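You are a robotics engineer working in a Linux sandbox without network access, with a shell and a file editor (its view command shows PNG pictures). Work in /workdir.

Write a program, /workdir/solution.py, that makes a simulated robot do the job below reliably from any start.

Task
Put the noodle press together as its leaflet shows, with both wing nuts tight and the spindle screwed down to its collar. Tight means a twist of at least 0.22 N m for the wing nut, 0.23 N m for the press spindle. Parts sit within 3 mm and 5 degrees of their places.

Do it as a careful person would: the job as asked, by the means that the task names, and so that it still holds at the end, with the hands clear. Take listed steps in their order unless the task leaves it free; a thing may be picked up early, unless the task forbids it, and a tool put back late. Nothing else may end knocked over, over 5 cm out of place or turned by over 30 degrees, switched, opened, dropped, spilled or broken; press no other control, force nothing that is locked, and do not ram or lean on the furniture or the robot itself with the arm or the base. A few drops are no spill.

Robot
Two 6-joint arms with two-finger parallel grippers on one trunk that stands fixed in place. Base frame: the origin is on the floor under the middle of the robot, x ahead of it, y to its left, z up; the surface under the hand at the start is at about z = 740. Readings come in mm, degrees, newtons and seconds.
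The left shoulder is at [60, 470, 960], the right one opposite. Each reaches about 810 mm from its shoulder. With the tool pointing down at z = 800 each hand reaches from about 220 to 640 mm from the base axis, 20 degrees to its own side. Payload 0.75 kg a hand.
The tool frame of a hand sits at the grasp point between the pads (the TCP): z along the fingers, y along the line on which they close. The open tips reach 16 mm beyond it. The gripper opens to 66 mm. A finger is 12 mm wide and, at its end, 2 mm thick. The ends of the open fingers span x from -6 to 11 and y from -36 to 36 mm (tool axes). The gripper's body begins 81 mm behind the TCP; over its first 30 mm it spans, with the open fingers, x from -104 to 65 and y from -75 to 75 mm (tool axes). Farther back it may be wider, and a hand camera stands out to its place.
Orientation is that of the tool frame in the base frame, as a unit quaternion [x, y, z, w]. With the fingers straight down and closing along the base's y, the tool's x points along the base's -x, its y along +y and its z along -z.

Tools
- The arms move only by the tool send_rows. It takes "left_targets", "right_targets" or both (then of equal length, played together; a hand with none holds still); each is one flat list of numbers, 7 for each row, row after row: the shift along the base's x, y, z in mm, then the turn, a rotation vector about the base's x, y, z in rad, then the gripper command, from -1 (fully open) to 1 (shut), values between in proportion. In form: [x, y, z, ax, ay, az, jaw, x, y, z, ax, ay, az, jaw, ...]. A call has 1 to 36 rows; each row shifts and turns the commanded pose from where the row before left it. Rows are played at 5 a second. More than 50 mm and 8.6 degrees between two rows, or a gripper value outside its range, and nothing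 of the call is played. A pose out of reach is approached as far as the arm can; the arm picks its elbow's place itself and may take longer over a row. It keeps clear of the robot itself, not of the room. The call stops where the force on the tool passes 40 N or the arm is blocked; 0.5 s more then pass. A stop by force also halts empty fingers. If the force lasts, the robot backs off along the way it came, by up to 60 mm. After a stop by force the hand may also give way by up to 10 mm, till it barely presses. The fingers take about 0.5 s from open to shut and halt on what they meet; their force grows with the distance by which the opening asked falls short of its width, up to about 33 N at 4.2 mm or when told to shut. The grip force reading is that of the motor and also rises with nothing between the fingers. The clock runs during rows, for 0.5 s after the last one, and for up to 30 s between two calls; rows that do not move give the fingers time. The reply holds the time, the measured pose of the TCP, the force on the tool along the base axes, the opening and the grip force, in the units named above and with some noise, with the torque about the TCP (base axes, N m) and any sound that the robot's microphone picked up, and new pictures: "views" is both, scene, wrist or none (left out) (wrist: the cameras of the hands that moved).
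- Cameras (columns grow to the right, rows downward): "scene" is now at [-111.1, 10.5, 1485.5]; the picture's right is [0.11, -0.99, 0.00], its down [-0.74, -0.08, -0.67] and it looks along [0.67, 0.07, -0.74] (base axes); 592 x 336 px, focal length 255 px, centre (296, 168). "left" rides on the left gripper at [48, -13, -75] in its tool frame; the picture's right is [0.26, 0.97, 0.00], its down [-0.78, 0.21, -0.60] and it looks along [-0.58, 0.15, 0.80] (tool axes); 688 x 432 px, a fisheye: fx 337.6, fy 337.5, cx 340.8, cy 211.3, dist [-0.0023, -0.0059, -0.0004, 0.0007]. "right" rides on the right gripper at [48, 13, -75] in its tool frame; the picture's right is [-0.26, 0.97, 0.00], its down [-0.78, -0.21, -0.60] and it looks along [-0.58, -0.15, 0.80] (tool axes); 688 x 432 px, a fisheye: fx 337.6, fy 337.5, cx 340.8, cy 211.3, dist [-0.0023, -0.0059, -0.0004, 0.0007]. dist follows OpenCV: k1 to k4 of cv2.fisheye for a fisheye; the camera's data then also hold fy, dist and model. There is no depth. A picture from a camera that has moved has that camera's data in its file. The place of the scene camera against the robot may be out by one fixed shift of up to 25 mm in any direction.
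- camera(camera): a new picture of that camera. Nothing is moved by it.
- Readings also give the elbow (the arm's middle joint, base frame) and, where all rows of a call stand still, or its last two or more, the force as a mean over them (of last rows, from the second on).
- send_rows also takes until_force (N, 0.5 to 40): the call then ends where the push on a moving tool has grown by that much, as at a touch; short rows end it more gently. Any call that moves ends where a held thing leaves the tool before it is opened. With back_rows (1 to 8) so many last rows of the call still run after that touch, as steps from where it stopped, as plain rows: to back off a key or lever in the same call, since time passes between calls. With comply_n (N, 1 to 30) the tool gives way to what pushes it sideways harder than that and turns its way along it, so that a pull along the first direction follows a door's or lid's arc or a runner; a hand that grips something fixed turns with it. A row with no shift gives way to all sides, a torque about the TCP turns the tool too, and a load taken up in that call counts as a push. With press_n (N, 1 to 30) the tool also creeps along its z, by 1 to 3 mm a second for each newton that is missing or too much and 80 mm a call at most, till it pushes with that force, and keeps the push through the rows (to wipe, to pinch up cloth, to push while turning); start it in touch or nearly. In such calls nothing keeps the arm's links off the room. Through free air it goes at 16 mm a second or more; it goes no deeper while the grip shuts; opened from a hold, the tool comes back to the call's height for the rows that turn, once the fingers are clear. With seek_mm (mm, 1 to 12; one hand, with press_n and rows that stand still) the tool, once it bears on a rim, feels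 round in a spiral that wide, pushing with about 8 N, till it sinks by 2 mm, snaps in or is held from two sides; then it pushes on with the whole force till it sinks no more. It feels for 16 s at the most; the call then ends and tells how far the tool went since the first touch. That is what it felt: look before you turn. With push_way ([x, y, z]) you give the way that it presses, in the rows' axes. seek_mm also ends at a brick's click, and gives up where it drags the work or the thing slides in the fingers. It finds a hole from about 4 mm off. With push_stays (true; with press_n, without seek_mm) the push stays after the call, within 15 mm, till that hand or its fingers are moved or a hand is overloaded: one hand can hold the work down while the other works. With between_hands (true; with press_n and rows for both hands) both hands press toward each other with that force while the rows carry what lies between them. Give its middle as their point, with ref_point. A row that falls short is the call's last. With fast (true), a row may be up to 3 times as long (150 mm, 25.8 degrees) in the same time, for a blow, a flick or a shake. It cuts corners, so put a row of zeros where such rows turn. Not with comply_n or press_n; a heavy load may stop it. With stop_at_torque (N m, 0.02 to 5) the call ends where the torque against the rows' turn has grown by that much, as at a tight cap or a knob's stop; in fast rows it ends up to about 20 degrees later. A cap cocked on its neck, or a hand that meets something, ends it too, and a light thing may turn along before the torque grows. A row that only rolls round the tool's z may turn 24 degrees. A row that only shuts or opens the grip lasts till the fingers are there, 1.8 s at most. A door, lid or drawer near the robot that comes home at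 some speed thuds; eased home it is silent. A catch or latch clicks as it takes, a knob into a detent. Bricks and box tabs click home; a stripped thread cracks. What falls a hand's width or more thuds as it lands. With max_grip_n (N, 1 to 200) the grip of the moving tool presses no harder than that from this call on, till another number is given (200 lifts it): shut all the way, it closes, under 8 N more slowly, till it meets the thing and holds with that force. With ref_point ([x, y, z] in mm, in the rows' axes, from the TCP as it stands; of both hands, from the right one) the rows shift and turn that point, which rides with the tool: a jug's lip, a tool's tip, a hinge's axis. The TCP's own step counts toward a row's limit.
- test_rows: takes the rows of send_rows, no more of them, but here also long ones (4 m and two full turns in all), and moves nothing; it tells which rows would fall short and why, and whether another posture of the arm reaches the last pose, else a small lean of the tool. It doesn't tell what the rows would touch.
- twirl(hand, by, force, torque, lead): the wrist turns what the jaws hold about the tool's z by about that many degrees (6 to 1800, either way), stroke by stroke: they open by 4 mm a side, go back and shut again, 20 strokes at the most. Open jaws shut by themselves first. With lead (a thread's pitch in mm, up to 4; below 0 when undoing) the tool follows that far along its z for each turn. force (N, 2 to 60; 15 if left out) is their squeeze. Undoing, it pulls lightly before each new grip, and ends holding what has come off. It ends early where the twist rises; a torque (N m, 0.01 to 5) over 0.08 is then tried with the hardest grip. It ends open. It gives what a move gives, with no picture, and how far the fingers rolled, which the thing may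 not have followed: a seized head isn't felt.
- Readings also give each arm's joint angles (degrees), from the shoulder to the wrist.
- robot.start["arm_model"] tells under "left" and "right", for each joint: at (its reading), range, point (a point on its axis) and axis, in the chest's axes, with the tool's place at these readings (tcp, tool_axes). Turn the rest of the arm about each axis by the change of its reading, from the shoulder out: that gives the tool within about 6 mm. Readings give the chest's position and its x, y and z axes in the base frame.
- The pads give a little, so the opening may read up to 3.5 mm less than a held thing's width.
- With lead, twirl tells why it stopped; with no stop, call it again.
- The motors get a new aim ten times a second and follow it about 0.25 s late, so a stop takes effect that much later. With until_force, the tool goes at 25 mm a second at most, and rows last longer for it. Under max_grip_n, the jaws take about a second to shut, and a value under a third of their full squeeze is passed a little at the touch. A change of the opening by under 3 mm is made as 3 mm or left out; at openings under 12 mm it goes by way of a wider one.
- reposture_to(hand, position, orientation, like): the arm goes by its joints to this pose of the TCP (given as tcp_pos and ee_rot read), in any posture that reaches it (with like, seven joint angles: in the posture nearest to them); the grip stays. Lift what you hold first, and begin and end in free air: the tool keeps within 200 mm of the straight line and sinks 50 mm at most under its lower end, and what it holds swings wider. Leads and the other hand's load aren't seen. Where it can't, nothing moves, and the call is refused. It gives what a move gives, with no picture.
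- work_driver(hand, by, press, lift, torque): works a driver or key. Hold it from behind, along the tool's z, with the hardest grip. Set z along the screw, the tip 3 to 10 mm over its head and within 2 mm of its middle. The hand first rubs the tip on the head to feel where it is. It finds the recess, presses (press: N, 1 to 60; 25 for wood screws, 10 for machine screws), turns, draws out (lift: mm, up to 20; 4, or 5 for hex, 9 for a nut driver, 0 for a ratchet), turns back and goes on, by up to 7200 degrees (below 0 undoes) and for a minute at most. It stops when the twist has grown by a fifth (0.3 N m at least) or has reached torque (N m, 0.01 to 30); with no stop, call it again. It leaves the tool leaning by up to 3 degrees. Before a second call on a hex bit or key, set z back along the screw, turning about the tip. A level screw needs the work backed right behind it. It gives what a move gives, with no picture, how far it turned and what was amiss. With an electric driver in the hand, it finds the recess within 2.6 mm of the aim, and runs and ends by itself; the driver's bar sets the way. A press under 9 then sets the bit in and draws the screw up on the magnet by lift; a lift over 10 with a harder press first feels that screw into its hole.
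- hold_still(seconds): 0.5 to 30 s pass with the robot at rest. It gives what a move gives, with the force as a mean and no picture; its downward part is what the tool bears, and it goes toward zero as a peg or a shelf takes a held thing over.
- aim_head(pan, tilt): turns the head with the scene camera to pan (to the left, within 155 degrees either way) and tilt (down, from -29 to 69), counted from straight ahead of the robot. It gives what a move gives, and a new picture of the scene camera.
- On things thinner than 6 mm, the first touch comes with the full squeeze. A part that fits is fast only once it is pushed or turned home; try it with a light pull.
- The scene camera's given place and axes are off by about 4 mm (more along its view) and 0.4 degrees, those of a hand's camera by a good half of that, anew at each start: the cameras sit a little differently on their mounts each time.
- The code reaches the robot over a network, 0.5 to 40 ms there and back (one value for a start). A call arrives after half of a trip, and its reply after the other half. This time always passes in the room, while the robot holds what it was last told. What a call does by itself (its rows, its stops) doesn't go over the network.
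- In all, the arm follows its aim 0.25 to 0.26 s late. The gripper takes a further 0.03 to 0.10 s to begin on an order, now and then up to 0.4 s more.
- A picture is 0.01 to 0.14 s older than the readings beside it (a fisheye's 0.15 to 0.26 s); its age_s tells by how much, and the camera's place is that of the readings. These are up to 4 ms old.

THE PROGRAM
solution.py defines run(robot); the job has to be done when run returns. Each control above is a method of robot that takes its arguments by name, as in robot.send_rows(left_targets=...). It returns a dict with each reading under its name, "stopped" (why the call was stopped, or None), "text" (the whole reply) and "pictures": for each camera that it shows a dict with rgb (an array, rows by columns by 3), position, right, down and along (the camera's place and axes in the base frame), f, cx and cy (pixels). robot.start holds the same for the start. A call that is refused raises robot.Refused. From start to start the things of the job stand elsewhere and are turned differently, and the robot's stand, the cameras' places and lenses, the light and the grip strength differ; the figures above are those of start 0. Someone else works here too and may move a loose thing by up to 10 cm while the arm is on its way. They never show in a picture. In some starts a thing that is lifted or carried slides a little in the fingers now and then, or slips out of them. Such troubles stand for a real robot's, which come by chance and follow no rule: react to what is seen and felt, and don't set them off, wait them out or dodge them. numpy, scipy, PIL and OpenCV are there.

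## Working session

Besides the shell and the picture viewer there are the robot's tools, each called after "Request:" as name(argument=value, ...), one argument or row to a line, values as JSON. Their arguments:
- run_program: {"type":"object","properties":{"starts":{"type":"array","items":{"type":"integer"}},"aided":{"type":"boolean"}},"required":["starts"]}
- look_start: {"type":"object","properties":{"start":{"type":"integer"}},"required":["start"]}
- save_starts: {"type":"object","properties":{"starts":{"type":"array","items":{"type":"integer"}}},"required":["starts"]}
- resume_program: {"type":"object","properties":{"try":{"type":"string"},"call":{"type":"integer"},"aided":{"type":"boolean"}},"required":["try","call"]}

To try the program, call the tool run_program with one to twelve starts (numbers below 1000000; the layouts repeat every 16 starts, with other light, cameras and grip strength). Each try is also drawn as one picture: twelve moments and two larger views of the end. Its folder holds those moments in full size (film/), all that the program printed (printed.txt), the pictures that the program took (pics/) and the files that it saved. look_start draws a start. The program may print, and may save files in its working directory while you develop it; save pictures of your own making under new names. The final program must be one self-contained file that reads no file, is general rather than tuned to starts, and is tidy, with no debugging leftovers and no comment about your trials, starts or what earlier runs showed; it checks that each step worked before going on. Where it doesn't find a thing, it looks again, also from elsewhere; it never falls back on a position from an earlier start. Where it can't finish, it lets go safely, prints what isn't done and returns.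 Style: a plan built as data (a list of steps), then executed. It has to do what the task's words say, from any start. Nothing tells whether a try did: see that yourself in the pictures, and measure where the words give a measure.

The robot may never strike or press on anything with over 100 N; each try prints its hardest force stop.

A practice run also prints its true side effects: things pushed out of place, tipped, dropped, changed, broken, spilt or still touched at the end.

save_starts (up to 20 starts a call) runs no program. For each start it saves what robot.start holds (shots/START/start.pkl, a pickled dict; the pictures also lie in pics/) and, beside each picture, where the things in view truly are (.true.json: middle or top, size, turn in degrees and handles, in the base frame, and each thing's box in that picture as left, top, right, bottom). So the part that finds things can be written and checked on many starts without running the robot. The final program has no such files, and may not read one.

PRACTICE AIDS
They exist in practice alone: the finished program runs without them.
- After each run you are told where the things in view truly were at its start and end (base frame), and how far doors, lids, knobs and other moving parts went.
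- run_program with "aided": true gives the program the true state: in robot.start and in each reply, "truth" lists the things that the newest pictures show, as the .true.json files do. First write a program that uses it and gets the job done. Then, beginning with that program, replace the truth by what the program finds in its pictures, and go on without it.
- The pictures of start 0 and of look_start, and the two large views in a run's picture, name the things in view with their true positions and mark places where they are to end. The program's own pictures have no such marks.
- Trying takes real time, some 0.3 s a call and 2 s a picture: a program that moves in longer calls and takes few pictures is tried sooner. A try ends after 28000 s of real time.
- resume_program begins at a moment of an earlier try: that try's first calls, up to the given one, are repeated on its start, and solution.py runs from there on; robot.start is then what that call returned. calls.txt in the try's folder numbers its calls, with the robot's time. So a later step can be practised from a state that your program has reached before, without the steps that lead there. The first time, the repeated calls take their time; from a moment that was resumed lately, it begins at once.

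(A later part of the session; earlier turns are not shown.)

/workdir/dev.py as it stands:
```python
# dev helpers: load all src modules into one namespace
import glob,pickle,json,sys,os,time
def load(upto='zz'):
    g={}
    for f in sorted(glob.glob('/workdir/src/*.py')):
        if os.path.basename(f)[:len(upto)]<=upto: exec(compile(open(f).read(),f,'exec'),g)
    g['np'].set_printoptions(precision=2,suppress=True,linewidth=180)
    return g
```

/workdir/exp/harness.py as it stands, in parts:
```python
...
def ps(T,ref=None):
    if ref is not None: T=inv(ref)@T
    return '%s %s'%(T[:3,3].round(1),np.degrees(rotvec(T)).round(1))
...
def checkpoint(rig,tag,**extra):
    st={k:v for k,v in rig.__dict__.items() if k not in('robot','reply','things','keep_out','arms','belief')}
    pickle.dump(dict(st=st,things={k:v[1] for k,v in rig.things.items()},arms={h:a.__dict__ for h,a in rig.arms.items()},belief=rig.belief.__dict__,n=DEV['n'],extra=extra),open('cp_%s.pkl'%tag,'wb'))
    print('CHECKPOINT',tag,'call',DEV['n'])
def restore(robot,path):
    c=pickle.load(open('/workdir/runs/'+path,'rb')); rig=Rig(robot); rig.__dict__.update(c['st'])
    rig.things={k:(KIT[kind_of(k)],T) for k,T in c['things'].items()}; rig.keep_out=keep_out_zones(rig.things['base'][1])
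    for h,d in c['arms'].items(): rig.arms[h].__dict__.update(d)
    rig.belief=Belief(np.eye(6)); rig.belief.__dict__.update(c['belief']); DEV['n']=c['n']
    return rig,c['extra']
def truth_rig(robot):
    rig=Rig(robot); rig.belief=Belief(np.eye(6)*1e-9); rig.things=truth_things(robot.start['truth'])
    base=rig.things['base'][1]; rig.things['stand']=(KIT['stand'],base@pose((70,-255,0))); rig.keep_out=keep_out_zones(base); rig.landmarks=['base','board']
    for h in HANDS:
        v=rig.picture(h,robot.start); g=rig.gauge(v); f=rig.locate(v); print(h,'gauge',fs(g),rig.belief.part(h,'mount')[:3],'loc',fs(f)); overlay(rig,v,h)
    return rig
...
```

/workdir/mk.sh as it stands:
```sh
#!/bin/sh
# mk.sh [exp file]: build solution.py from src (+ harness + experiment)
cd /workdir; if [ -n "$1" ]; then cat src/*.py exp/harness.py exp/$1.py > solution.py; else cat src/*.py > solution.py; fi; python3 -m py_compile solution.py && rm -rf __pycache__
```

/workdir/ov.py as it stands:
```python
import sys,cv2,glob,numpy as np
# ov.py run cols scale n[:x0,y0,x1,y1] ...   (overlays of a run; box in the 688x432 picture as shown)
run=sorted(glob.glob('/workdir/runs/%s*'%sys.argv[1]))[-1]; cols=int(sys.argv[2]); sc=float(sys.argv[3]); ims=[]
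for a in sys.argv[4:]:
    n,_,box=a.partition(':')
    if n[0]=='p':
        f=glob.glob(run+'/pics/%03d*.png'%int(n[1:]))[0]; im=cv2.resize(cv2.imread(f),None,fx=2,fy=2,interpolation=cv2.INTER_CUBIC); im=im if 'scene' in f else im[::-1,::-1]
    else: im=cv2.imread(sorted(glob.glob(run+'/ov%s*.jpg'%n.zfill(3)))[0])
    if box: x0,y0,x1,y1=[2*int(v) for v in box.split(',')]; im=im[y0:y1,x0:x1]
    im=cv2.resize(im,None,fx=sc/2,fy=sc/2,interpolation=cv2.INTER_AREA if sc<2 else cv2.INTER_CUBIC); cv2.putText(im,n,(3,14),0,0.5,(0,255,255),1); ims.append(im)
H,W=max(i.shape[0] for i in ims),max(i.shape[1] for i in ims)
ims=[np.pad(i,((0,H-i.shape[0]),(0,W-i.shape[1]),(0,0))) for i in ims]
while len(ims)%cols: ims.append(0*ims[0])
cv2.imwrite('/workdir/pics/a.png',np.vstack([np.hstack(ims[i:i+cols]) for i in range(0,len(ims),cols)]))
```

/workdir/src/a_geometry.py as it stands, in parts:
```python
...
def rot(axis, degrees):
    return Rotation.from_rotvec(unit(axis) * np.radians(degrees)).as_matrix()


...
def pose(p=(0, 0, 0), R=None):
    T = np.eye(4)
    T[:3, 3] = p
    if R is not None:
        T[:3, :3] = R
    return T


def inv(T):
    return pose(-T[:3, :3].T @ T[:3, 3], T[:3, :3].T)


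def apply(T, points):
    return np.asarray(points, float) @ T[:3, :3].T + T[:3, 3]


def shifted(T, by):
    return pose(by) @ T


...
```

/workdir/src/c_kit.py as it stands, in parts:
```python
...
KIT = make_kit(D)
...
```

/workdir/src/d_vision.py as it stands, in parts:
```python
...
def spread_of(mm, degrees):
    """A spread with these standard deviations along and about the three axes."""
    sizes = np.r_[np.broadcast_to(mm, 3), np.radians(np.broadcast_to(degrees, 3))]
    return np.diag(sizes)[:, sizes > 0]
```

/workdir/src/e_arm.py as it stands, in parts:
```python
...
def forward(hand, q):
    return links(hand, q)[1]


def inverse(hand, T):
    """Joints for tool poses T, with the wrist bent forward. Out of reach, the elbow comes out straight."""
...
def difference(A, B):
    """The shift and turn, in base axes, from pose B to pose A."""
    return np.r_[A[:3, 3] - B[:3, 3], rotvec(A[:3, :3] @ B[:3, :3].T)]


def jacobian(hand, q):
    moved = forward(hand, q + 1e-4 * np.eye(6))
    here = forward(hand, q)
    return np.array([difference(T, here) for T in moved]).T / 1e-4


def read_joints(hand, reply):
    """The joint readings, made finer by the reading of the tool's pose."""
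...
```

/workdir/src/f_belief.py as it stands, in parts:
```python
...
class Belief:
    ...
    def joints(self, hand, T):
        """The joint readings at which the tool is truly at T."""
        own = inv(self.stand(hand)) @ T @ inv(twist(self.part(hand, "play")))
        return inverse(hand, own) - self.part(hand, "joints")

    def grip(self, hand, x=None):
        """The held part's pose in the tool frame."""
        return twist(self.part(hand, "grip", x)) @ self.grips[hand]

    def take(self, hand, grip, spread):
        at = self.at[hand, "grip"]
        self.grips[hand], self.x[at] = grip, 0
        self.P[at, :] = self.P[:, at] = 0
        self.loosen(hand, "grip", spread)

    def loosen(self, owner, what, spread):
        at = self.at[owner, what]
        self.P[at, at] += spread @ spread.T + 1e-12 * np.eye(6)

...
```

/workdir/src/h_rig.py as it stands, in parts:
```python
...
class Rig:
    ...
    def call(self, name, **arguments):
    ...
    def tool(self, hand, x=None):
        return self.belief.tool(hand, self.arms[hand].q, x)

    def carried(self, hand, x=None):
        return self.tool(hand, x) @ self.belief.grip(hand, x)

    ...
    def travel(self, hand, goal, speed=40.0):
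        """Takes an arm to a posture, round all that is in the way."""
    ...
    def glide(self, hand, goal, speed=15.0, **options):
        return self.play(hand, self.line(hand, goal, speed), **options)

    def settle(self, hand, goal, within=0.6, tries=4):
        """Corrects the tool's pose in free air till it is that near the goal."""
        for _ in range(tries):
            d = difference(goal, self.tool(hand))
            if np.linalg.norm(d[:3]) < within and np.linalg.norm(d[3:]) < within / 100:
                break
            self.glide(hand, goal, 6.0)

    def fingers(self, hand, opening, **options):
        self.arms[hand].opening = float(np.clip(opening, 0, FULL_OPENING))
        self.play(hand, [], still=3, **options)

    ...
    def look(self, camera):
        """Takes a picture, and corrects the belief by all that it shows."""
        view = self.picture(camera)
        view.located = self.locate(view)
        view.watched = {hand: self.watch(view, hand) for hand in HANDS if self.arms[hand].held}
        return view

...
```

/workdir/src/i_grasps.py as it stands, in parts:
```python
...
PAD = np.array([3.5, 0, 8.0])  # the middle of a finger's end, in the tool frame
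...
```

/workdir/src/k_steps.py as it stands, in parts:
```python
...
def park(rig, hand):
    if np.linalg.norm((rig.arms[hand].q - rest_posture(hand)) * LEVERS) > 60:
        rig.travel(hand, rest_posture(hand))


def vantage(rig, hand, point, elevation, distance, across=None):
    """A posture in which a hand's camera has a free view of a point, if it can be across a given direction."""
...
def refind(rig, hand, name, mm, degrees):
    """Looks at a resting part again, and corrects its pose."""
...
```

Request:
run_program(
  starts=[9,3],
  aided=true,
)

```text
start 9: the program ran to its end; ended at 4 s after 1 calls; force stops 0; side effects: none; picture: runs/012_start9/film.png
truly, at the start (base frame, mm): cradle plate middle [342.0, 190.0, 759.0], turned -90.0 degrees; noodle die middle [572.0, -161.0, 764.0], turned -166.0 degrees; press barrel middle [572.0, 195.0, 789.0], turned -90.0 degrees; piston middle [495.0, 200.0, 781.0], turned 9.0 degrees; spacer sleeve middle [527.0, -257.0, 807.0], turned -90.0 degrees; spacer sleeve middle [527.0, -307.0, 807.0], turned -90.0 degrees; cross bar middle [432.0, 190.0, 760.0], turned -90.0 degrees; wing nut middle [298.0, 60.0, 761.0], turned -7.0 degrees; wing nut middle [363.0, -236.0, 761.0], turned 85.0 degrees; press spindle middle [527.0, -365.0, 803.0], turned 0.0 degrees; press base middle [457.0, -60.0, 857.0], turned -90.0 degrees; noodle press board middle [457.0, -60.0, 746.0], turned -90.0 degrees; drying stand middle [527.0, -315.0, 775.0], turned -90.0 degrees
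truly, at the end (base frame, mm): cradle plate middle [342.0, 190.0, 759.0], turned -90.0 degrees; noodle die middle [572.0, -161.0, 764.0], turned -166.0 degrees; press barrel middle [572.0, 195.0, 789.0], turned -90.0 degrees; piston middle [495.0, 200.0, 781.0], turned 9.0 degrees; spacer sleeve middle [527.0, -257.0, 807.0], turned -90.0 degrees; spacer sleeve middle [527.0, -307.0, 807.0], turned -90.0 degrees; cross bar middle [432.0, 190.0, 760.0], turned -90.0 degrees; wing nut middle [298.0, 60.0, 761.0], turned -7.0 degrees; wing nut middle [363.0, -236.0, 761.0], turned 85.0 degrees; press spindle middle [527.0, -365.0, 803.0], turned 0.0 degrees; drying stand middle [527.0, -315.0, 775.0], turned -90.0 degrees; press base middle [457.0, -60.0, 857.0], turned -90.0 degrees; noodle press board middle [457.0, -60.0, 746.0], turned -90.0 degrees
left gauge 0.89/161 z1.9 [-1.77 -1.89 -0.56] loc 0.79/132 z2.1
right gauge 0.85/149 z2.5 [-2.39  2.23 -0.55] loc 0.68/238 z1.4
Traceback (most recent call last):
  File "solution.py", line 1464, in run
    try: main(robot)
         ~~~~^^^^^^^
  File "solution.py", line 1471, in main
    rig.travel(h,rig.belief.joints(h,T0))
    ~~~~~~~~~~^^^^^^^^^^^^^^^^^^^^^^^^^^^
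  File "solution.py", line 1039, in travel
    raise Setback("no free way for the %s arm" % hand)
<run_path>.Setback: no free way for the left arm

real time 5 s, calls 1

start 3: the program ran to its end; ended at 189 s after 62 calls; force stops 0; side effects: none; picture: runs/012_start3/film.png
truly, at the start (base frame, mm): cradle plate middle [276.0, 287.0, 759.0], turned -110.0 degrees; noodle die middle [256.0, -68.0, 764.0], turned 1.0 degrees; press barrel middle [443.0, 227.0, 789.0], turned -15.0 degrees; piston middle [438.0, 337.0, 781.0], turned 103.0 degrees; spacer sleeve middle [477.0, -207.0, 807.0], turned -90.0 degrees; spacer sleeve middle [477.0, -257.0, 807.0], turned -90.0 degrees; cross bar middle [375.0, 318.0, 760.0], turned 86.0 degrees; wing nut middle [221.0, 31.0, 748.0], turned -109.0 degrees; wing nut middle [394.0, -243.0, 761.0], turned -118.0 degrees; press spindle middle [477.0, -315.0, 803.0], turned 0.0 degrees; press base middle [407.0, -10.0, 857.0], turned -90.0 degrees; noodle press board middle [407.0, -10.0, 746.0], turned -90.0 degrees; drying stand middle [477.0, -265.0, 775.0], turned -90.0 degrees; noodle press leaflet middle [722.0, -21.0, 873.0], turned -91.0 degrees
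truly, at the end (base frame, mm): cradle plate middle [276.0, 287.0, 759.0], turned -110.0 degrees; noodle die middle [256.0, -68.0, 764.0], turned 1.0 degrees; press barrel middle [443.0, 227.0, 789.0], turned -15.0 degrees; piston middle [438.0, 337.0, 781.0], turned 103.0 degrees; spacer sleeve middle [477.0, -207.0, 807.0], turned -90.0 degrees; spacer sleeve middle [477.0, -257.0, 807.0], turned -90.0 degrees; cross bar middle [375.0, 318.0, 760.0], turned 86.0 degrees; wing nut middle [221.0, 31.0, 748.0], turned -109.0 degrees; wing nut middle [394.0, -243.0, 761.0], turned -118.0 degrees; press spindle middle [477.0, -315.0, 803.0], turned 0.0 degrees; press base middle [407.0, -10.0, 857.0], turned -90.0 degrees; noodle press board middle [407.0, -10.0, 746.0], turned -90.0 degrees; drying stand middle [477.0, -265.0, 775.0], turned -90.0 degrees; noodle press leaflet middle [722.0, -21.0, 873.0], turned -91.0 degrees
left gauge 0.84/155 z1.2 [ 1.15 -0.53  2.04] loc 0.48/152 z1.3
right gauge 0.82/151 z2.3 [ 1.31 -2.18  3.12] loc 0.61/239 z0.7
dither2 pos [[6.76 1.36 2.   3.48 2.81]
 [1.81 2.31 1.63 8.06 1.67]
 [2.39 4.08 2.4  3.87 1.66]] ang [0.39 0.53 0.41] lead mean [ 0.24 -0.89  0.58  0.11 -0.22 -0.35] sd [0.12 0.15 0.33 0.12 0.24 0.12]
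dither1 pos [[0.61 4.3  1.87 3.23 1.3 ]
 [6.32 2.6  1.66 6.85 2.64]
 [4.74 3.6  4.56 5.72 1.97]] ang [0.34 0.31 0.45] lead mean [ 0.27 -0.72  0.34  0.11 -0.04 -0.33] sd [0.13 0.16 0.3  0.1  0.28 0.14]
back2 pos [[6.01 2.45 4.31 1.06 3.11]
 [2.02 2.05 0.87 4.91 3.46]
 [4.6  1.7  3.68 2.59 2.47]] ang [0.41 0.39 0.34] lead mean [ 0.03 -0.04  0.88  0.07 -0.19 -0.73] sd [0.12 0.23 0.5  0.13 0.23 0.14]
back6 pos [[2.87 1.48 2.1  1.5  0.81]
 [1.95 1.28 2.07 0.21 1.8 ]
 [1.33 2.22 0.77 0.95 1.3 ]] ang [0.28 0.34 0.35] lead mean [ 0.12 -0.13  0.85 -0.06 -0.09 -0.6 ] sd [0.09 0.13 0.16 0.15 0.19 0.15]
real time 113 s, calls 62
```

```bash
cd /workdir && cat > exp/e8.py <<'EOF'
def main(robot):
    rig=truth_rig(robot); base=rig.things['base'][1]; h='left'; arm=rig.arms[h]
    park(rig,'right'); rng=np.random.default_rng(1)
    T0=base@pose((-28,20,280),rot(X,-25)@np.c_[Y,X,-Z])
    rig.travel(h,rig.belief.joints(h,T0))
    c=arm.q.copy(); c0=c.copy()
    def send(qs,tag):
        nonlocal c
        rows=[]; q0=arm.q; cc=c
        for q in qs: rows+=[*difference(forward(h,q),forward(h,c)),-1]; c=q
        r=rig.call('send_rows',left_targets=[float(v) for v in rows])
        tau=jacobian(h,arm.q).T@np.r_[np.array(r[h+'_contact_force'])/1000,r[h+'_wrist_torque']]
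        print(tag,'c',np.degrees(c-c0),'q',np.degrees(arm.q-c0),'tau',tau)
    send([c-arm.PLAY*arm.side*0.8]*2,'relax')
    for d in [1]*7+[-1]*14+[1]*7: send([c+d*np.radians([0,0,0,.12,.12,0])],'w')
    for d in [1]*10+[-1]*10: send([c+d*np.radians([0,.3,0,0,0,0])],'s')
EOF
./mk.sh e8
```

```text
(no output)
```

Request:
run_program(
  starts=[3],
  aided=true,
)

```text
start 3: the program ran to its end; ended at 44 s after 51 calls; force stops 0; side effects: none; picture: runs/013_start3/film.png
truly, at the start (base frame, mm): cradle plate middle [276.0, 287.0, 759.0], turned -110.0 degrees; noodle die middle [256.0, -68.0, 764.0], turned 1.0 degrees; press barrel middle [443.0, 227.0, 789.0], turned -15.0 degrees; piston middle [438.0, 337.0, 781.0], turned 103.0 degrees; spacer sleeve middle [477.0, -207.0, 807.0], turned -90.0 degrees; spacer sleeve middle [477.0, -257.0, 807.0], turned -90.0 degrees; cross bar middle [375.0, 318.0, 760.0], turned 86.0 degrees; wing nut middle [221.0, 31.0, 748.0], turned -109.0 degrees; wing nut middle [394.0, -243.0, 761.0], turned -118.0 degrees; press spindle middle [477.0, -315.0, 803.0], turned 0.0 degrees; press base middle [407.0, -10.0, 857.0], turned -90.0 degrees; noodle press board middle [407.0, -10.0, 746.0], turned -90.0 degrees; drying stand middle [477.0, -265.0, 775.0], turned -90.0 degrees; noodle press leaflet middle [722.0, -21.0, 873.0], turned -91.0 degrees
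truly, at the end (base frame, mm): cradle plate middle [276.0, 287.0, 759.0], turned -110.0 degrees; noodle die middle [256.0, -68.0, 764.0], turned 1.0 degrees; press barrel middle [443.0, 227.0, 789.0], turned -15.0 degrees; piston middle [438.0, 337.0, 781.0], turned 103.0 degrees; spacer sleeve middle [477.0, -207.0, 807.0], turned -90.0 degrees; spacer sleeve middle [477.0, -257.0, 807.0], turned -90.0 degrees; cross bar middle [375.0, 318.0, 760.0], turned 86.0 degrees; wing nut middle [221.0, 31.0, 748.0], turned -109.0 degrees; wing nut middle [394.0, -243.0, 761.0], turned -118.0 degrees; press spindle middle [477.0, -315.0, 803.0], turned 0.0 degrees; press base middle [407.0, -10.0, 857.0], turned -90.0 degrees; noodle press board middle [407.0, -10.0, 746.0], turned -90.0 degrees; drying stand middle [477.0, -265.0, 775.0], turned -90.0 degrees; noodle press leaflet middle [722.0, -21.0, 873.0], turned -91.0 degrees
 0.  ]
s c [ 0.26 -0.22  0.28  0.28  0.2  -0.36] q [-0.04 -0.02  0.11 -0.01 -0.28  0.32] tau [-0.21 -1.32 -1.62 -0.36 -0.8  -0.05]
s c [ 0.26  0.08  0.28  0.28  0.2  -0.36] q [-0.01  0.    0.31 -0.01  0.04  0.34] tau [-0.52  0.12  1.26 -0.05  1.1   0.03]
s c [ 0.26  0.38  0.28  0.28  0.2  -0.36] q [-0.02  0.15  0.29  0.01 -0.18  0.31] tau [ 0.33 -0.17  0.77  0.13  0.85 -0.01]
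s c [ 0.26  0.68  0.28  0.28  0.2  -0.36] q [-0.03  0.77  0.2   0.06  0.15  0.31] tau [-0.44  1.58  2.97  0.21  2.01  0.04]
s c [ 0.26  0.98  0.28  0.28  0.2  -0.36] q [-0.04  0.77  0.2   0.06 -0.16  0.29] tau [ 0.08  0.05  0.58  0.05  0.58 -0.03]
s c [ 0.26  1.28  0.28  0.28  0.2  -0.36] q [-0.02  1.19  0.22  0.12  0.03  0.32] tau [0.22 0.56 1.85 0.3  1.48 0.05]
s c [ 0.26  1.58  0.28  0.28  0.2  -0.36] q [-0.01  1.17  0.3   0.11 -0.47  0.35] tau [ 0.36 -1.66 -1.59 -0.17 -0.64 -0.02]
s c [ 0.26  1.88  0.28  0.28  0.2  -0.36] q [-0.02  1.79  0.3   0.01 -0.18  0.34] tau [-0.48  0.15  1.57  0.09  1.38 -0.  ]
s c [ 0.26  2.18  0.28  0.28  0.2  -0.36] q [-0.03  2.01  0.32 -0.01 -0.26  0.29] tau [-0.91  0.29  1.67 -0.16  1.42 -0.05]
s c [ 0.26  2.48  0.28  0.28  0.2  -0.36] q [-0.02  2.2   0.32  0.03 -0.45  0.32] tau [ 0.19 -0.99 -1.1  -0.17 -0.49 -0.04]
s c [ 0.26  2.18  0.28  0.28  0.2  -0.36] q [-0.04  2.2   0.28  0.09 -0.    0.31] tau [-0.57  0.82  2.45  0.11  1.87  0.08]
s c [ 0.26  1.88  0.28  0.28  0.2  -0.36] q [-0.04  2.21  0.29 -0.02  0.2   0.31] tau [-0.31  0.88  1.46  0.14  0.96  0.02]
s c [ 0.26  1.58  0.28  0.28  0.2  -0.36] q [-0.05  2.21  0.21  0.01  0.33  0.29] tau [0.03 1.87 2.36 0.32 1.23 0.01]
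s c [ 0.26  1.28  0.28  0.28  0.2  -0.36] q [-0.03  2.21  0.02 -0.01 -0.05  0.4 ] tau [ 0.33 -0.57 -2.05 -0.16 -1.63 -0.11]
s c [ 0.26  0.98  0.28  0.28  0.2  -0.36] q [-0.02  2.2   0.02 -0.01  0.24  0.42] tau [-0.05  0.73  0.25  0.01 -0.17 -0.05]
s c [ 0.26  0.68  0.28  0.28  0.2  -0.36] q [-0.01  2.19  0.03  0.03  0.14  0.31] tau [ 0.04  0.82 -0.66  0.01 -0.99  0.09]
s c [ 0.26  0.38  0.28  0.28  0.2  -0.36] q [-0.02  2.22 -0.18  0.03  0.63  0.29] tau [-0.11  1.9   1.21  0.16  0.15 -0.02]
s c [ 0.26  0.08  0.28  0.28  0.2  -0.36] q [-0.02  1.96 -0.21  0.11  0.33  0.2 ] tau [-0.08  1.19  0.61  0.04 -0.07  0.05]
s c [ 0.26 -0.22  0.28  0.28  0.2  -0.36] q [-0.02  1.41 -0.17  0.1   0.04  0.21] tau [ 0.93  0.88 -0.89  0.18 -1.3  -0.06]
s c [ 0.26 -0.52  0.28  0.28  0.2  -0.36] q [-0.02  1.42 -0.19  0.09  0.31  0.2 ] tau [ 0.27  1.41  0.57  0.17 -0.2   0.02]
real time 32 s, calls 51
```

```bash
cd /workdir; cat runs/013_start3/printed.txt | sed 's/  */ /g' | cut -c1-150
```

```text
left gauge 0.84/155 z1.2 [ 1.15 -0.53 2.04] loc 0.48/152 z1.3
right gauge 0.82/151 z2.3 [ 1.31 -2.18 3.12] loc 0.61/239 z0.7
relax c [ 0.26 -0.52 0.28 0.28 0.2 -0.36] q [-0. 0.01 0.01 -0.08 0.04 0.31] tau [-0.32 0.82 1.95 0.13 1.39 -0.08]
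w c [ 0.26 -0.52 0.28 0.4 0.32 -0.36] q [-0.02 -0.01 0.04 0.31 0.05 0.32] tau [ 0.05 0.52 0.76 0.06 0.47 -0.02]
w c [ 0.26 -0.52 0.28 0.52 0.44 -0.36] q [-0.01 -0. 0.04 0.31 0.04 0.32] tau [-0.43 0.47 0.66 -0.14 0.39 0.01]
w c [ 0.26 -0.52 0.28 0.64 0.56 -0.36] q [-0.02 -0. 0.05 0.3 0.39 0.33] tau [-0.33 0.83 1.4 0.06 0.88 0.06]
w c [ 0.26 -0.52 0.28 0.76 0.68 -0.36] q [-0.02 -0. 0.05 0.3 0.39 0.33] tau [ 0.56 -0.52 -1.38 -0.02 -1.01 -0. ]
w c [ 0.26 -0.52 0.28 0.88 0.8 -0.36] q [-0.02 -0. 0.05 0.3 0.39 0.33] tau [ 0.28 -0.53 -1.26 -0.1 -0.88 -0.01]
w c [ 0.26 -0.52 0.28 1. 0.92 -0.36] q [-0.02 0. 0.05 0.29 0.67 0.31] tau [-0.17 0.43 0.1 -0.09 -0.13 -0.04]
w c [ 0.26 -0.52 0.28 1.12 1.04 -0.36] q [-0.03 0.02 0.03 0.61 0.66 0.33] tau [-0.11 -0.11 -0.77 -0.2 -0.63 -0.04]
w c [ 0.26 -0.52 0.28 1. 0.92 -0.36] q [-0.03 0.02 0.03 0.61 0.66 0.33] tau [ 0.4 0.28 -0.36 0.02 -0.47 -0.06]
w c [ 0.26 -0.52 0.28 0.88 0.8 -0.36] q [-0.02 0.01 0.03 0.61 0.66 0.33] tau [-0.68 0.71 1.45 -0.1 1. -0.01]
w c [ 0.26 -0.52 0.28 0.76 0.68 -0.36] q [-0.02 0.02 0.02 0.61 0.73 0.33] tau [-0.06 0.92 1.17 0.09 0.6 -0.01]
w c [ 0.26 -0.52 0.28 0.64 0.56 -0.36] q [-0.02 0.01 -0.27 0.69 1.05 0.35] tau [-0.27 1.18 2.67 0.21 1.91 0.04]
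w c [ 0.26 -0.52 0.28 0.52 0.44 -0.36] q [-0.02 0.01 -0.3 0.2 0.52 0.33] tau [ 0.36 -0.13 0.1 0.21 0.19 0.07]
w c [ 0.26 -0.52 0.28 0.4 0.32 -0.36] q [-0.02 0.01 -0.3 0.2 0.52 0.33] tau [-0.32 0.59 1.98 0.19 1.58 0.08]
w c [ 0.26 -0.52 0.28 0.28 0.2 -0.36] q [-0.02 0.01 -0.3 0.2 0.52 0.33] tau [-0.23 0.68 2.06 0.26 1.6 0.07]
w c [ 0.26 -0.52 0.28 0.16 0.08 -0.36] q [-0.02 0.01 -0.3 0.2 0.52 0.33] tau [-0.28 1.11 2.38 0.3 1.68 0.06]
w c [ 0.26 -0.52 0.28 0.04 -0.04 -0.36] q [-0.02 0.02 -0.28 -0.18 -0.27 0.28] tau [ 0.37 -1.28 -2.01 -0.11 -1.22 0.02]
w c [ 0.26 -0.52 0.28 -0.08 -0.16 -0.36] q [-0.02 -0.01 -0.09 -0.18 -0.38 0.3 ] tau [ 0.12 -0.43 -0.27 -0.02 -0.11 -0.03]
w c [ 0.26 -0.52 0.28 -0.2 -0.28 -0.36] q [-0.03 -0.01 -0.07 -0.32 -0.55 0.3 ] tau [-0.25 -0.25 0.34 -0.05 0.46 -0.09]
w c [ 0.26 -0.52 0.28 -0.32 -0.4 -0.36] q [-0.03 -0.01 -0.09 -0.32 -0.48 0.3 ] tau [-0.74 0.74 1.93 0.05 1.43 -0.02]
w c [ 0.26 -0.52 0.28 -0.44 -0.52 -0.36] q [-0.01 0. -0.08 -0.48 -0.56 0.34] tau [ 0.11 0.09 0.41 0.09 0.37 -0.03]
w c [ 0.26 -0.52 0.28 -0.56 -0.64 -0.36] q [-0.01 -0. -0.08 -0.48 -0.55 0.34] tau [-0.21 0.18 0.98 0.09 0.86 -0.02]
w c [ 0.26 -0.52 0.28 -0.44 -0.52 -0.36] q [-0.01 -0. -0.08 -0.48 -0.55 0.34] tau [-0.26 0.29 1.06 0.06 0.89 -0.02]
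w c [ 0.26 -0.52 0.28 -0.32 -0.4 -0.36] q [-0.02 0. -0.09 -0.48 -0.56 0.34] tau [ 0.31 0.4 0.21 0.17 0.03 -0.04]
w c [ 0.26 -0.52 0.28 -0.2 -0.28 -0.36] q [-0.02 0. -0.09 -0.48 -0.56 0.34] tau [-0.32 -0.32 -0.54 -0.15 -0.28 -0.04]
w c [ 0.26 -0.52 0.28 -0.08 -0.16 -0.36] q [-0.01 -0.01 -0.09 -0.49 -0.38 0.34] tau [-0.01 0.21 0.75 0.04 0.58 -0.01]
w c [ 0.26 -0.52 0.28 0.04 -0.04 -0.36] q [-0.01 -0.01 -0.09 -0.49 -0.38 0.34] tau [-0.23 -0.55 -0.7 -0.23 -0.34 0.01]
w c [ 0.26 -0.52 0.28 0.16 0.08 -0.36] q [-0.02 0.03 0.04 -0.12 -0.06 0.31] tau [-0.45 0.5 1.23 -0.02 0.89 0.03]
w c [ 0.26 -0.52 0.28 0.28 0.2 -0.36] q [-0.04 -0.01 0.11 -0.02 0.06 0.32] tau [-0.17 0.19 0.08 -0.09 0.03 0. ]
s c [ 0.26 -0.22 0.28 0.28 0.2 -0.36] q [-0.04 -0.02 0.11 -0.01 -0.28 0.32] tau [-0.21 -1.32 -1.62 -0.36 -0.8 -0.05]
s c [ 0.26 0.08 0.28 0.28 0.2 -0.36] q [-0.01 0. 0.31 -0.01 0.04 0.34] tau [-0.52 0.12 1.26 -0.05 1.1 0.03]
s c [ 0.26 0.38 0.28 0.28 0.2 -0.36] q [-0.02 0.15 0.29 0.01 -0.18 0.31] tau [ 0.33 -0.17 0.77 0.13 0.85 -0.01]
s c [ 0.26 0.68 0.28 0.28 0.2 -0.36] q [-0.03 0.77 0.2 0.06 0.15 0.31] tau [-0.44 1.58 2.97 0.21 2.01 0.04]
s c [ 0.26 0.98 0.28 0.28 0.2 -0.36] q [-0.04 0.77 0.2 0.06 -0.16 0.29] tau [ 0.08 0.05 0.58 0.05 0.58 -0.03]
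s c [ 0.26 1.28 0.28 0.28 0.2 -0.36] q [-0.02 1.19 0.22 0.12 0.03 0.32] tau [0.22 0.56 1.85 0.3 1.48 0.05]
s c [ 0.26 1.58 0.28 0.28 0.2 -0.36] q [-0.01 1.17 0.3 0.11 -0.47 0.35] tau [ 0.36 -1.66 -1.59 -0.17 -0.64 -0.02]
s c [ 0.26 1.88 0.28 0.28 0.2 -0.36] q [-0.02 1.79 0.3 0.01 -0.18 0.34] tau [-0.48 0.15 1.57 0.09 1.38 -0. ]
s c [ 0.26 2.18 0.28 0.28 0.2 -0.36] q [-0.03 2.01 0.32 -0.01 -0.26 0.29] tau [-0.91 0.29 1.67 -0.16 1.42 -0.05]
s c [ 0.26 2.48 0.28 0.28 0.2 -0.36] q [-0.02 2.2 0.32 0.03 -0.45 0.32] tau [ 0.19 -0.99 -1.1 -0.17 -0.49 -0.04]
s c [ 0.26 2.18 0.28 0.28 0.2 -0.36] q [-0.04 2.2 0.28 0.09 -0. 0.31] tau [-0.57 0.82 2.45 0.11 1.87 0.08]
s c [ 0.26 1.88 0.28 0.28 0.2 -0.36] q [-0.04 2.21 0.29 -0.02 0.2 0.31] tau [-0.31 0.88 1.46 0.14 0.96 0.02]
s c [ 0.26 1.58 0.28 0.28 0.2 -0.36] q [-0.05 2.21 0.21 0.01 0.33 0.29] tau [0.03 1.87 2.36 0.32 1.23 0.01]
s c [ 0.26 1.28 0.28 0.28 0.2 -0.36] q [-0.03 2.21 0.02 -0.01 -0.05 0.4 ] tau [ 0.33 -0.57 -2.05 -0.16 -1.63 -0.11]
s c [ 0.26 0.98 0.28 0.28 0.2 -0.36] q [-0.02 2.2 0.02 -0.01 0.24 0.42] tau [-0.05 0.73 0.25 0.01 -0.17 -0.05]
s c [ 0.26 0.68 0.28 0.28 0.2 -0.36] q [-0.01 2.19 0.03 0.03 0.14 0.31] tau [ 0.04 0.82 -0.66 0.01 -0.99 0.09]
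s c [ 0.26 0.38 0.28 0.28 0.2 -0.36] q [-0.02 2.22 -0.18 0.03 0.63 0.29] tau [-0.11 1.9 1.21 0.16 0.15 -0.02]
s c [ 0.26 0.08 0.28 0.28 0.2 -0.36] q [-0.02 1.96 -0.21 0.11 0.33 0.2 ] tau [-0.08 1.19 0.61 0.04 -0.07 0.05]
s c [ 0.26 -0.22 0.28 0.28 0.2 -0.36] q [-0.02 1.41 -0.17 0.1 0.04 0.21] tau [ 0.93 0.88 -0.89 0.18 -1.3 -0.06]
s c [ 0.26 -0.52 0.28 0.28 0.2 -0.36] q [-0.02 1.42 -0.19 0.09 0.31 0.2 ] tau [ 0.27 1.41 0.57 0.17 -0.2 0.02]
real time 32 s, calls 51
```

```bash
cd /workdir
cat > exp/e9.py <<'EOF'
def main(robot):
    rig=truth_rig(robot); base=rig.things['base'][1]; name='cradle'; h='left'; arm=rig.arms[h]
    T=rig.things[name][1]
    if T[1,1]<0: T=T@pose(R=rot(Z,180)); rig.things[name]=(KIT[name],T)
    G=pose((-27.6,0,9.5),rot(X,-15)@np.c_[Y,X,-Z])@pose(-PAD)
    def target(r): return shifted(rig.things[name][1]@G,r*Z)
    park(rig,'right'); arm.opening=26
    rig.travel(h,rig.belief.joints(h,target(55))); refind(rig,h,name,6,5)
    rig.glide(h,target(22),8); refind(rig,h,name,2,2); rig.settle(h,target(20),1.5,2)
    rig.glide(h,target(-4),5,touching=True); print('down',ps(rig.tool(h),target(0)))
    rig.fingers(h,0); print('width',arm.width,rig.reply[h+'_grasp_force'],ps(rig.tool(h),target(0)))
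    G1=inv(rig.things[name][1])@rig.tool(h)
    del rig.things[name]; arm.held=name; rig.belief.take(h,inv(G1),spread_of((1.5,2,1.5),(2,2,3)))
    rig.look(h); print('grip',ps(inv(rig.belief.grip(h)),G))
    checkpoint(rig,'took')
    arm.aim=arm.q
    rig.glide(h,shifted(rig.tool(h),50*Z),8); print('width',arm.width)
    rig.belief.loosen(h,'grip',spread_of(1,(4,2,1)))
    rig.look(h); print('grip',ps(inv(rig.belief.grip(h)),G))
    goal=base@pose((0,0,230))
    rig.travel(h,rig.belief.joints(h,goal@inv(rig.belief.grip(h))),25)
    rig.belief.loosen(h,'grip',spread_of(0.5,(1,1,0.5)))
    rig.look(h); print('grip',ps(inv(rig.belief.grip(h)),G))
    rig.travel('right',vantage(rig,'right',apply(base,(0,0,210)),10,170,Y))
    rig.look('right'); print('grip',ps(inv(rig.belief.grip(h)),G))
    checkpoint(rig,'hover')
EOF
./mk.sh e9
```

```text
(no output)
```

Request:
run_program(
  starts=[3],
  aided=true,
)

```text
start 3: the program ran to its end; ended at 36 s after 15 calls; force stops 0; side effects: press cradle is still touched; picture: runs/014_start3/film.png
truly, at the start (base frame, mm): cradle plate middle [276.0, 287.0, 759.0], turned -110.0 degrees; noodle die middle [256.0, -68.0, 764.0], turned 1.0 degrees; press barrel middle [443.0, 227.0, 789.0], turned -15.0 degrees; piston middle [438.0, 337.0, 781.0], turned 103.0 degrees; spacer sleeve middle [477.0, -207.0, 807.0], turned -90.0 degrees; spacer sleeve middle [477.0, -257.0, 807.0], turned -90.0 degrees; cross bar middle [375.0, 318.0, 760.0], turned 86.0 degrees; wing nut middle [221.0, 31.0, 748.0], turned -109.0 degrees; wing nut middle [394.0, -243.0, 761.0], turned -118.0 degrees; press spindle middle [477.0, -315.0, 803.0], turned 0.0 degrees; press base middle [407.0, -10.0, 857.0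], turned -90.0 degrees; noodle press board middle [407.0, -10.0, 746.0], turned -90.0 degrees; drying stand middle [477.0, -265.0, 775.0], turned -90.0 degrees; noodle press leaflet middle [722.0, -21.0, 873.0], turned -91.0 degrees
truly, at the end (base frame, mm): cradle plate middle [412.0, -14.0, 970.0], turned -90.0 degrees; noodle die middle [256.0, -68.0, 764.0], turned 1.0 degrees; press barrel middle [443.0, 227.0, 789.0], turned -15.0 degrees; piston middle [438.0, 337.0, 781.0], turned 103.0 degrees; spacer sleeve middle [477.0, -207.0, 807.0], turned -90.0 degrees; spacer sleeve middle [477.0, -257.0, 807.0], turned -90.0 degrees; cross bar middle [375.0, 318.0, 760.0], turned 86.0 degrees; wing nut middle [221.0, 31.0, 748.0], turned -109.0 degrees; wing nut middle [395.0, -240.0, 760.0], turned -118.0 degrees; press spindle middle [477.0, -315.0, 803.0], turned 0.0 degrees; press base middle [407.0, -10.0, 857.0], turned -90.0 degrees; noodle press board middle [407.0, -10.0, 746.0], turned -90.0 degrees; drying stand middle [477.0, -265.0, 775.0], turned -90.0 degrees; noodle press leaflet middle [722.0, -21.0, 873.0], turned -91.0 degrees
left gauge 0.84/155 z1.2 [ 1.15 -0.53  2.04] loc 0.48/152 z1.3
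right gauge 0.82/151 z2.3 [ 1.31 -2.18  3.12] loc 0.61/239 z0.7
 #3 look left loc none
    match ['cradle'] 0.82/469 z1.2 [278.6 284.1 759. ] [ -0.3   0.8 -20.2]
 #5 look left loc none
    match ['cradle'] 0.76/421 z0.3 [279.3 283.2 759. ] [ -0.5   0.8 -20.4]
    settle ['2.6/0.54', '1.1/0.28'] [-0.8  0.7 -0.2]
down [ 1.3  0.9 -1. ] [-0.1 -0.4 -0.4]
width 6.2 20.5 [ 0.8  1.1 -0.9] [-0.2 -0.8 -0.5]
 #9 look left loc none | cradle 0.76/186 z0.8 mid [280.7 282.4 758.8] [ -0.5   0.8 -19.9] truth [([277.0, 287.0, 759.0], -110.0, 0)]
grip [ 1.2 -0.4 -1.2] [-0.1 -0.7 -0.1]
CHECKPOINT took call 9
width 6.2
 #11 look left loc none | cradle 0.79/227 z0.7 mid [277.8 284.8 804.1] [ -0.2   2.1 -20.2] truth [([274.0, 288.0, 804.0], -110.0, 1)]
grip [ 0.9 -0.4 -0.7] [-0.9 -0.   0.1]
 #13 look left loc 0.57/51 z1.4 | cradle 0.61/171 z0.9 mid [412.3 -14.9 971.2] [ 0.8 -0.4 -0. ] truth [([412.0, -14.0, 970.0], -90.0, 1)]
grip [ 0.9 -0.5 -0.9] [-0.6  0.5 -0.1]
 #15 look right loc 0.65/255 z1.2 | cradle 0.69/280 z2.0 mid [412.8 -14.3 969.1] [ 0.9 -0.6  0.3] truth [([412.0, -14.0, 970.0], -90.0, 1)]
grip [ 1.1 -0.7 -1.5] [-0.3  0.1  0.2]
CHECKPOINT hover call 15
real time 49 s, calls 15
```

```bash
cd /workdir && cat > sag.py <<'EOF'
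from devv import *
import sys,glob,json
np.set_printoptions(precision=2,suppress=True,linewidth=200)
run=sorted(glob.glob('runs/%s*'%sys.argv[1]))[-1]; s=run.split('start')[-1]
L=pickle.load(open(run+'/log.pkl','rb')); st=pickle.load(open(f'shots/{s}/start.pkl','rb'))
K=np.array([.65,1.65,2.6,.19,1.4,.1])
for h in sys.argv[2:]:
    T=forward(h,read_joints(h,st)); prev=read_joints(h,st)
    for n,name,arg,r in L:
        if h+'_targets' not in arg: continue
        q=read_joints(h,r)
        for w in np.array(arg[h+'_targets']).reshape(-1,7): T=pose(T[:3,3]+w[:3],Rotation.from_rotvec(w[3:6]).as_matrix()@T[:3,:3])
        if np.abs(q-prev).max()>0.02: print(h[0],n,'q',np.degrees(q).round(),'dir',np.sign(q-prev),'lead',np.degrees(inverse(h,T)-q),'per N',(jacobian(h,q)[2]/1000/K)[[1,2,3,4]],'dz',(T[2,3]-forward(h,q)[2,3]).round(1))
        prev=q
EOF
python3 sag.py 014 left right; python3 sag.py 010 left right | head -20
```

```text
l 2 q [-30.   0. 142. -26.  40.  97.] dir [ 1. -1.  1. -1. -1.  1.] lead [-0.79  0.03  0.97  0.13 -2.8  -0.39] per N [-0.15 -0.07 -0.18  0.01] dz -4.0
l 4 q [-31.   9. 143. -31.  31. 104.] dir [-1.  1.  1. -1. -1.  1.] lead [-1.29  1.02  0.79 -0.31 -2.78 -0.31] per N [-0.15 -0.06 -0.13  0.02] dz -7.3
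l 7 q [-30.  14. 143. -38.  28. 111.] dir [ 1.  1.  1. -1. -1.  1.] lead [-1.22  2.07  0.67 -2.1  -3.77  1.49] per N [-0.15 -0.05 -0.12  0.02] dz -11.5
l 10 q [-30.   4. 142. -27.  37.  99.] dir [-1. -1. -1.  1.  1. -1.] lead [-0.92 -0.16 -0.14  0.4  -2.74 -1.11] per N [-0.15 -0.07 -0.16  0.01] dz 0.3
l 12 q [-53.  43.  41.  -8.  86.  34.] dir [-1.  1. -1.  1.  1. -1.] lead [-0.69 -0.7  -0.14  1.22 -0.91 -0.72] per N [-0.35 -0.13 -0.14 -0.02] dz 8.0
r 1 q [  9. -26. 114.   2.  81.  -1.] dir [-1. -1.  1.  1. -1. -1.] lead [ 0.75 -0.07  1.26 -1.28 -1.31  0.82] per N [-0.16 -0.13  0.03 -0.03] dz -6.3
r 14 q [ 75.  22. 104. -82.  48. 148.] dir [ 1.  1. -1. -1. -1.  1.] lead [ 0.26  0.49 -1.1   0.8   0.23 -0.09] per N [-0.31 -0.13 -0.62  0.05] dz 0.8
l 2 q [-11.  17. 133. -74.  48. 138.] dir [ 1.  1.  1. -1. -1.  1.] lead [-0.3   0.59  0.8  -2.83 -1.82  3.  ] per N [-0.2  -0.07 -0.38  0.08] dz -6.0
l 4 q [-12.  24. 134. -83.  45. 150.] dir [-1.  1.  1. -1. -1.  1.] lead [-1.    0.64  0.54 -3.07 -1.48  3.15] per N [-0.2  -0.06 -0.27  0.09] dz -5.6
l 12 q [-12.  28. 133. -86.  44. 154.] dir [ 1.  1. -1. -1. -1.  1.] lead [-0.22  0.89 -0.18 -3.45 -1.16  3.49] per N [-0.2  -0.05 -0.23  0.09] dz -4.7
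l 15 q [-12.  20. 134. -80.  45. 145.] dir [-1. -1.  1.  1.  1. -1.] lead [-0.74 -0.7   0.27 -2.33 -0.68  1.91] per N [-0.2  -0.06 -0.31  0.08] dz 4.3
l 19 q [-27.  20.  96. -83.  58. 165.] dir [-1. -1. -1. -1.  1.  1.] lead [-0.48 -0.43  0.03 -2.97 -0.93  3.1 ] per N [-0.31 -0.14 -0.79  0.05] dz 10.4
l 20 q [-33.  33.  74. -65.  53.  88.] dir [-1.  1. -1.  1. -1. -1.] lead [-1.91 -0.81 -0.05 -0.74 -1.84  0.29] per N [-0.36 -0.15 -0.73 -0.  ] dz 10.7
r 1 q [  9. -25. 114.   1.  81.  -1.] dir [-1. -1.  1.  1. -1. -1.] lead [ 0.3  -0.35  1.19 -1.07 -0.92  0.61] per N [-0.16 -0.13  0.03 -0.03] dz -4.8
r 22 q [ 66.  17. 111. -87.  38. 148.] dir [ 1.  1. -1. -1. -1.  1.] lead [ 0.35  0.33 -1.    0.79 -0.01 -0.55] per N [-0.3  -0.14 -0.51  0.05] dz 1.9
```

```bash
cd /workdir && python3 ov.py 014 2 1 11 13 15 3
```

```text
(no output)
```

View /workdir/pics/a.png

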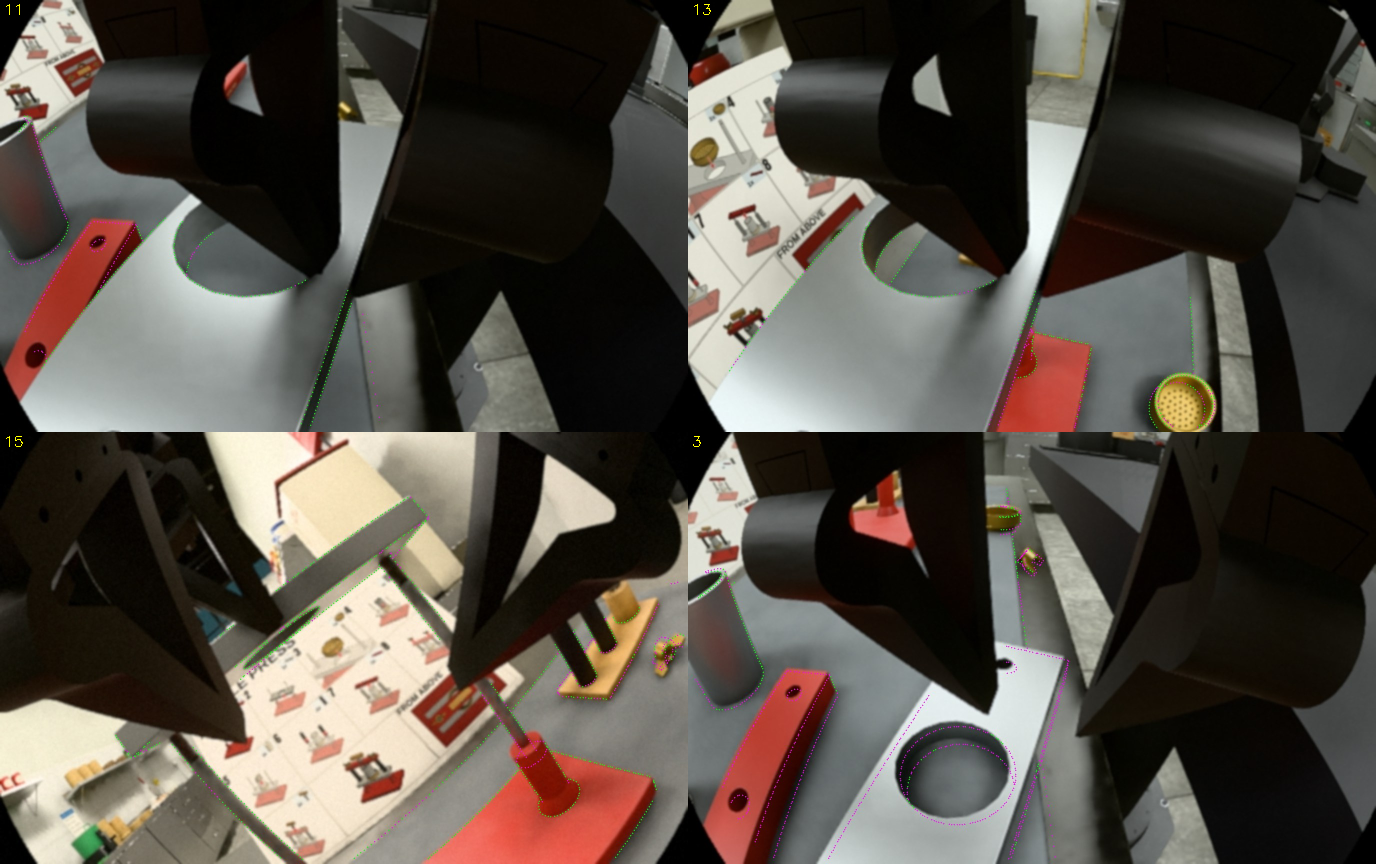

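```bash
cd /workdir && cat > exp/e10.py <<'EOF'
def main(robot):
    rig,_=restore(robot,'014_start3/cp_hover.pkl'); base=rig.things['base'][1]; h='left'; arm=rig.arms[h]
    def target(r,dx=0,dy=0): return base@pose((dx,dy,210+r))@inv(rig.belief.grip(h))
    def st(tag): print(tag,ps(rig.carried(h),base),rig.reply[h+'_contact_force'],arm.width)
    rig.glide(h,shifted(rig.tool(h),10*Z),6); st('up')
    rig.settle(h,target(6,2,1.5),1.2,4); st('hover')
    r=rig.call('send_rows',left_targets=[0,0,0,0,0,0,1]*2,press_n=3,seek_mm=5,push_way=[0,0,-1]); st('seek'); print(r['stopped'],r['clock'],[l for l in r['text'].split('\n') if not l.startswith(('left_','right_','chest','head'))])
    arm.aim=arm.q
    rig.belief.loosen(h,'grip',spread_of(1,(3,3,1)))
    rig.look('right'); print('grip',ps(inv(rig.belief.grip(h))))
EOF
./mk.sh e10; tail -3 runs/014_start3/calls.txt
```

```text
13 28.9 s send_rows
14 35.6 s send_rows
15 36.4 s send_rows
```

Request:
resume_program(
  try="014_start3",
  call=15,
  aided=true,
)

```text
start 3: the program ran to its end; ended at 66 s after 7 calls; force stops 0; side effects: press cradle is still touched; picture: runs/015_start3/film.png
truly, at the start (base frame, mm): cradle plate middle [276.0, 287.0, 759.0], turned -110.0 degrees; noodle die middle [256.0, -68.0, 764.0], turned 1.0 degrees; press barrel middle [443.0, 227.0, 789.0], turned -15.0 degrees; piston middle [438.0, 337.0, 781.0], turned 103.0 degrees; spacer sleeve middle [477.0, -207.0, 807.0], turned -90.0 degrees; spacer sleeve middle [477.0, -257.0, 807.0], turned -90.0 degrees; cross bar middle [375.0, 318.0, 760.0], turned 86.0 degrees; wing nut middle [221.0, 31.0, 748.0], turned -109.0 degrees; wing nut middle [394.0, -243.0, 761.0], turned -118.0 degrees;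 press spindle middle [477.0, -315.0, 803.0], turned 0.0 degrees; press base middle [407.0, -10.0, 857.0], turned -90.0 degrees; noodle press board middle [407.0, -10.0, 746.0], turned -90.0 degrees; drying stand middle [477.0, -265.0, 775.0], turned -90.0 degrees; noodle press leaflet middle [722.0, -21.0, 873.0], turned -91.0 degrees
truly, at the end (base frame, mm): cradle plate middle [406.0, -9.0, 907.0], turned -90.0 degrees; noodle die middle [256.0, -68.0, 764.0], turned 1.0 degrees; press barrel middle [443.0, 227.0, 789.0], turned -15.0 degrees; piston middle [438.0, 337.0, 781.0], turned 103.0 degrees; spacer sleeve middle [477.0, -207.0, 807.0], turned -90.0 degrees; spacer sleeve middle [477.0, -257.0, 807.0], turned -90.0 degrees; cross bar middle [375.0, 318.0, 760.0], turned 86.0 degrees; wing nut middle [221.0, 31.0, 748.0], turned -109.0 degrees; wing nut middle [395.0, -240.0, 760.0], turned -118.0 degrees; press spindle middle [477.0, -315.0, 803.0], turned 0.0 degrees; press base middle [407.0, -10.0, 857.0], turned -90.0 degrees; noodle press board middle [407.0, -10.0, 746.0], turned -90.0 degrees; drying stand middle [477.0, -265.0, 775.0], turned -90.0 degrees; noodle press leaflet middle [722.0, -21.0, 873.0], turned -91.0 degrees
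up [  5.7  -3.7 217.9] [ 1.4 -0.2  0.3] [-9.1, 14.2, -7.6] 6.2
    settle ['7.1/1.47', '8.0/0.67', '1.7/0.25', '4.3/0.66', '2.4/0.33'] [-1.9 -0.4  1.5]
hover [  0.    1.  217.4] [-0.2  0.2 -0.1] [-7.0, 8.7, -6.1] 6.2
seek [ -0.3   0.5 147.3] [-1.3  0.9  0.5] [-3.5, 5.1, -2.2] 6.2
None 65.7 ['clock: 65.7', "left joints allow a turn about the tool's z of: [130.0, -210.0]", 'the left tool went since the first touch: [-0.8, 0.7, -2.8]']
 #22 look right loc 0.64/240 z0.5 | cradle 0.62/207 z1.2 mid [408.1  -8.6 905.2] [-1.7  1.5  0.4] truth [([406.0, -9.0, 907.0], -90.0, 2)]
grip [-28.9  -0.2  19.6] [119.1 119.  -14.3]
real time 45 s, calls 22
```

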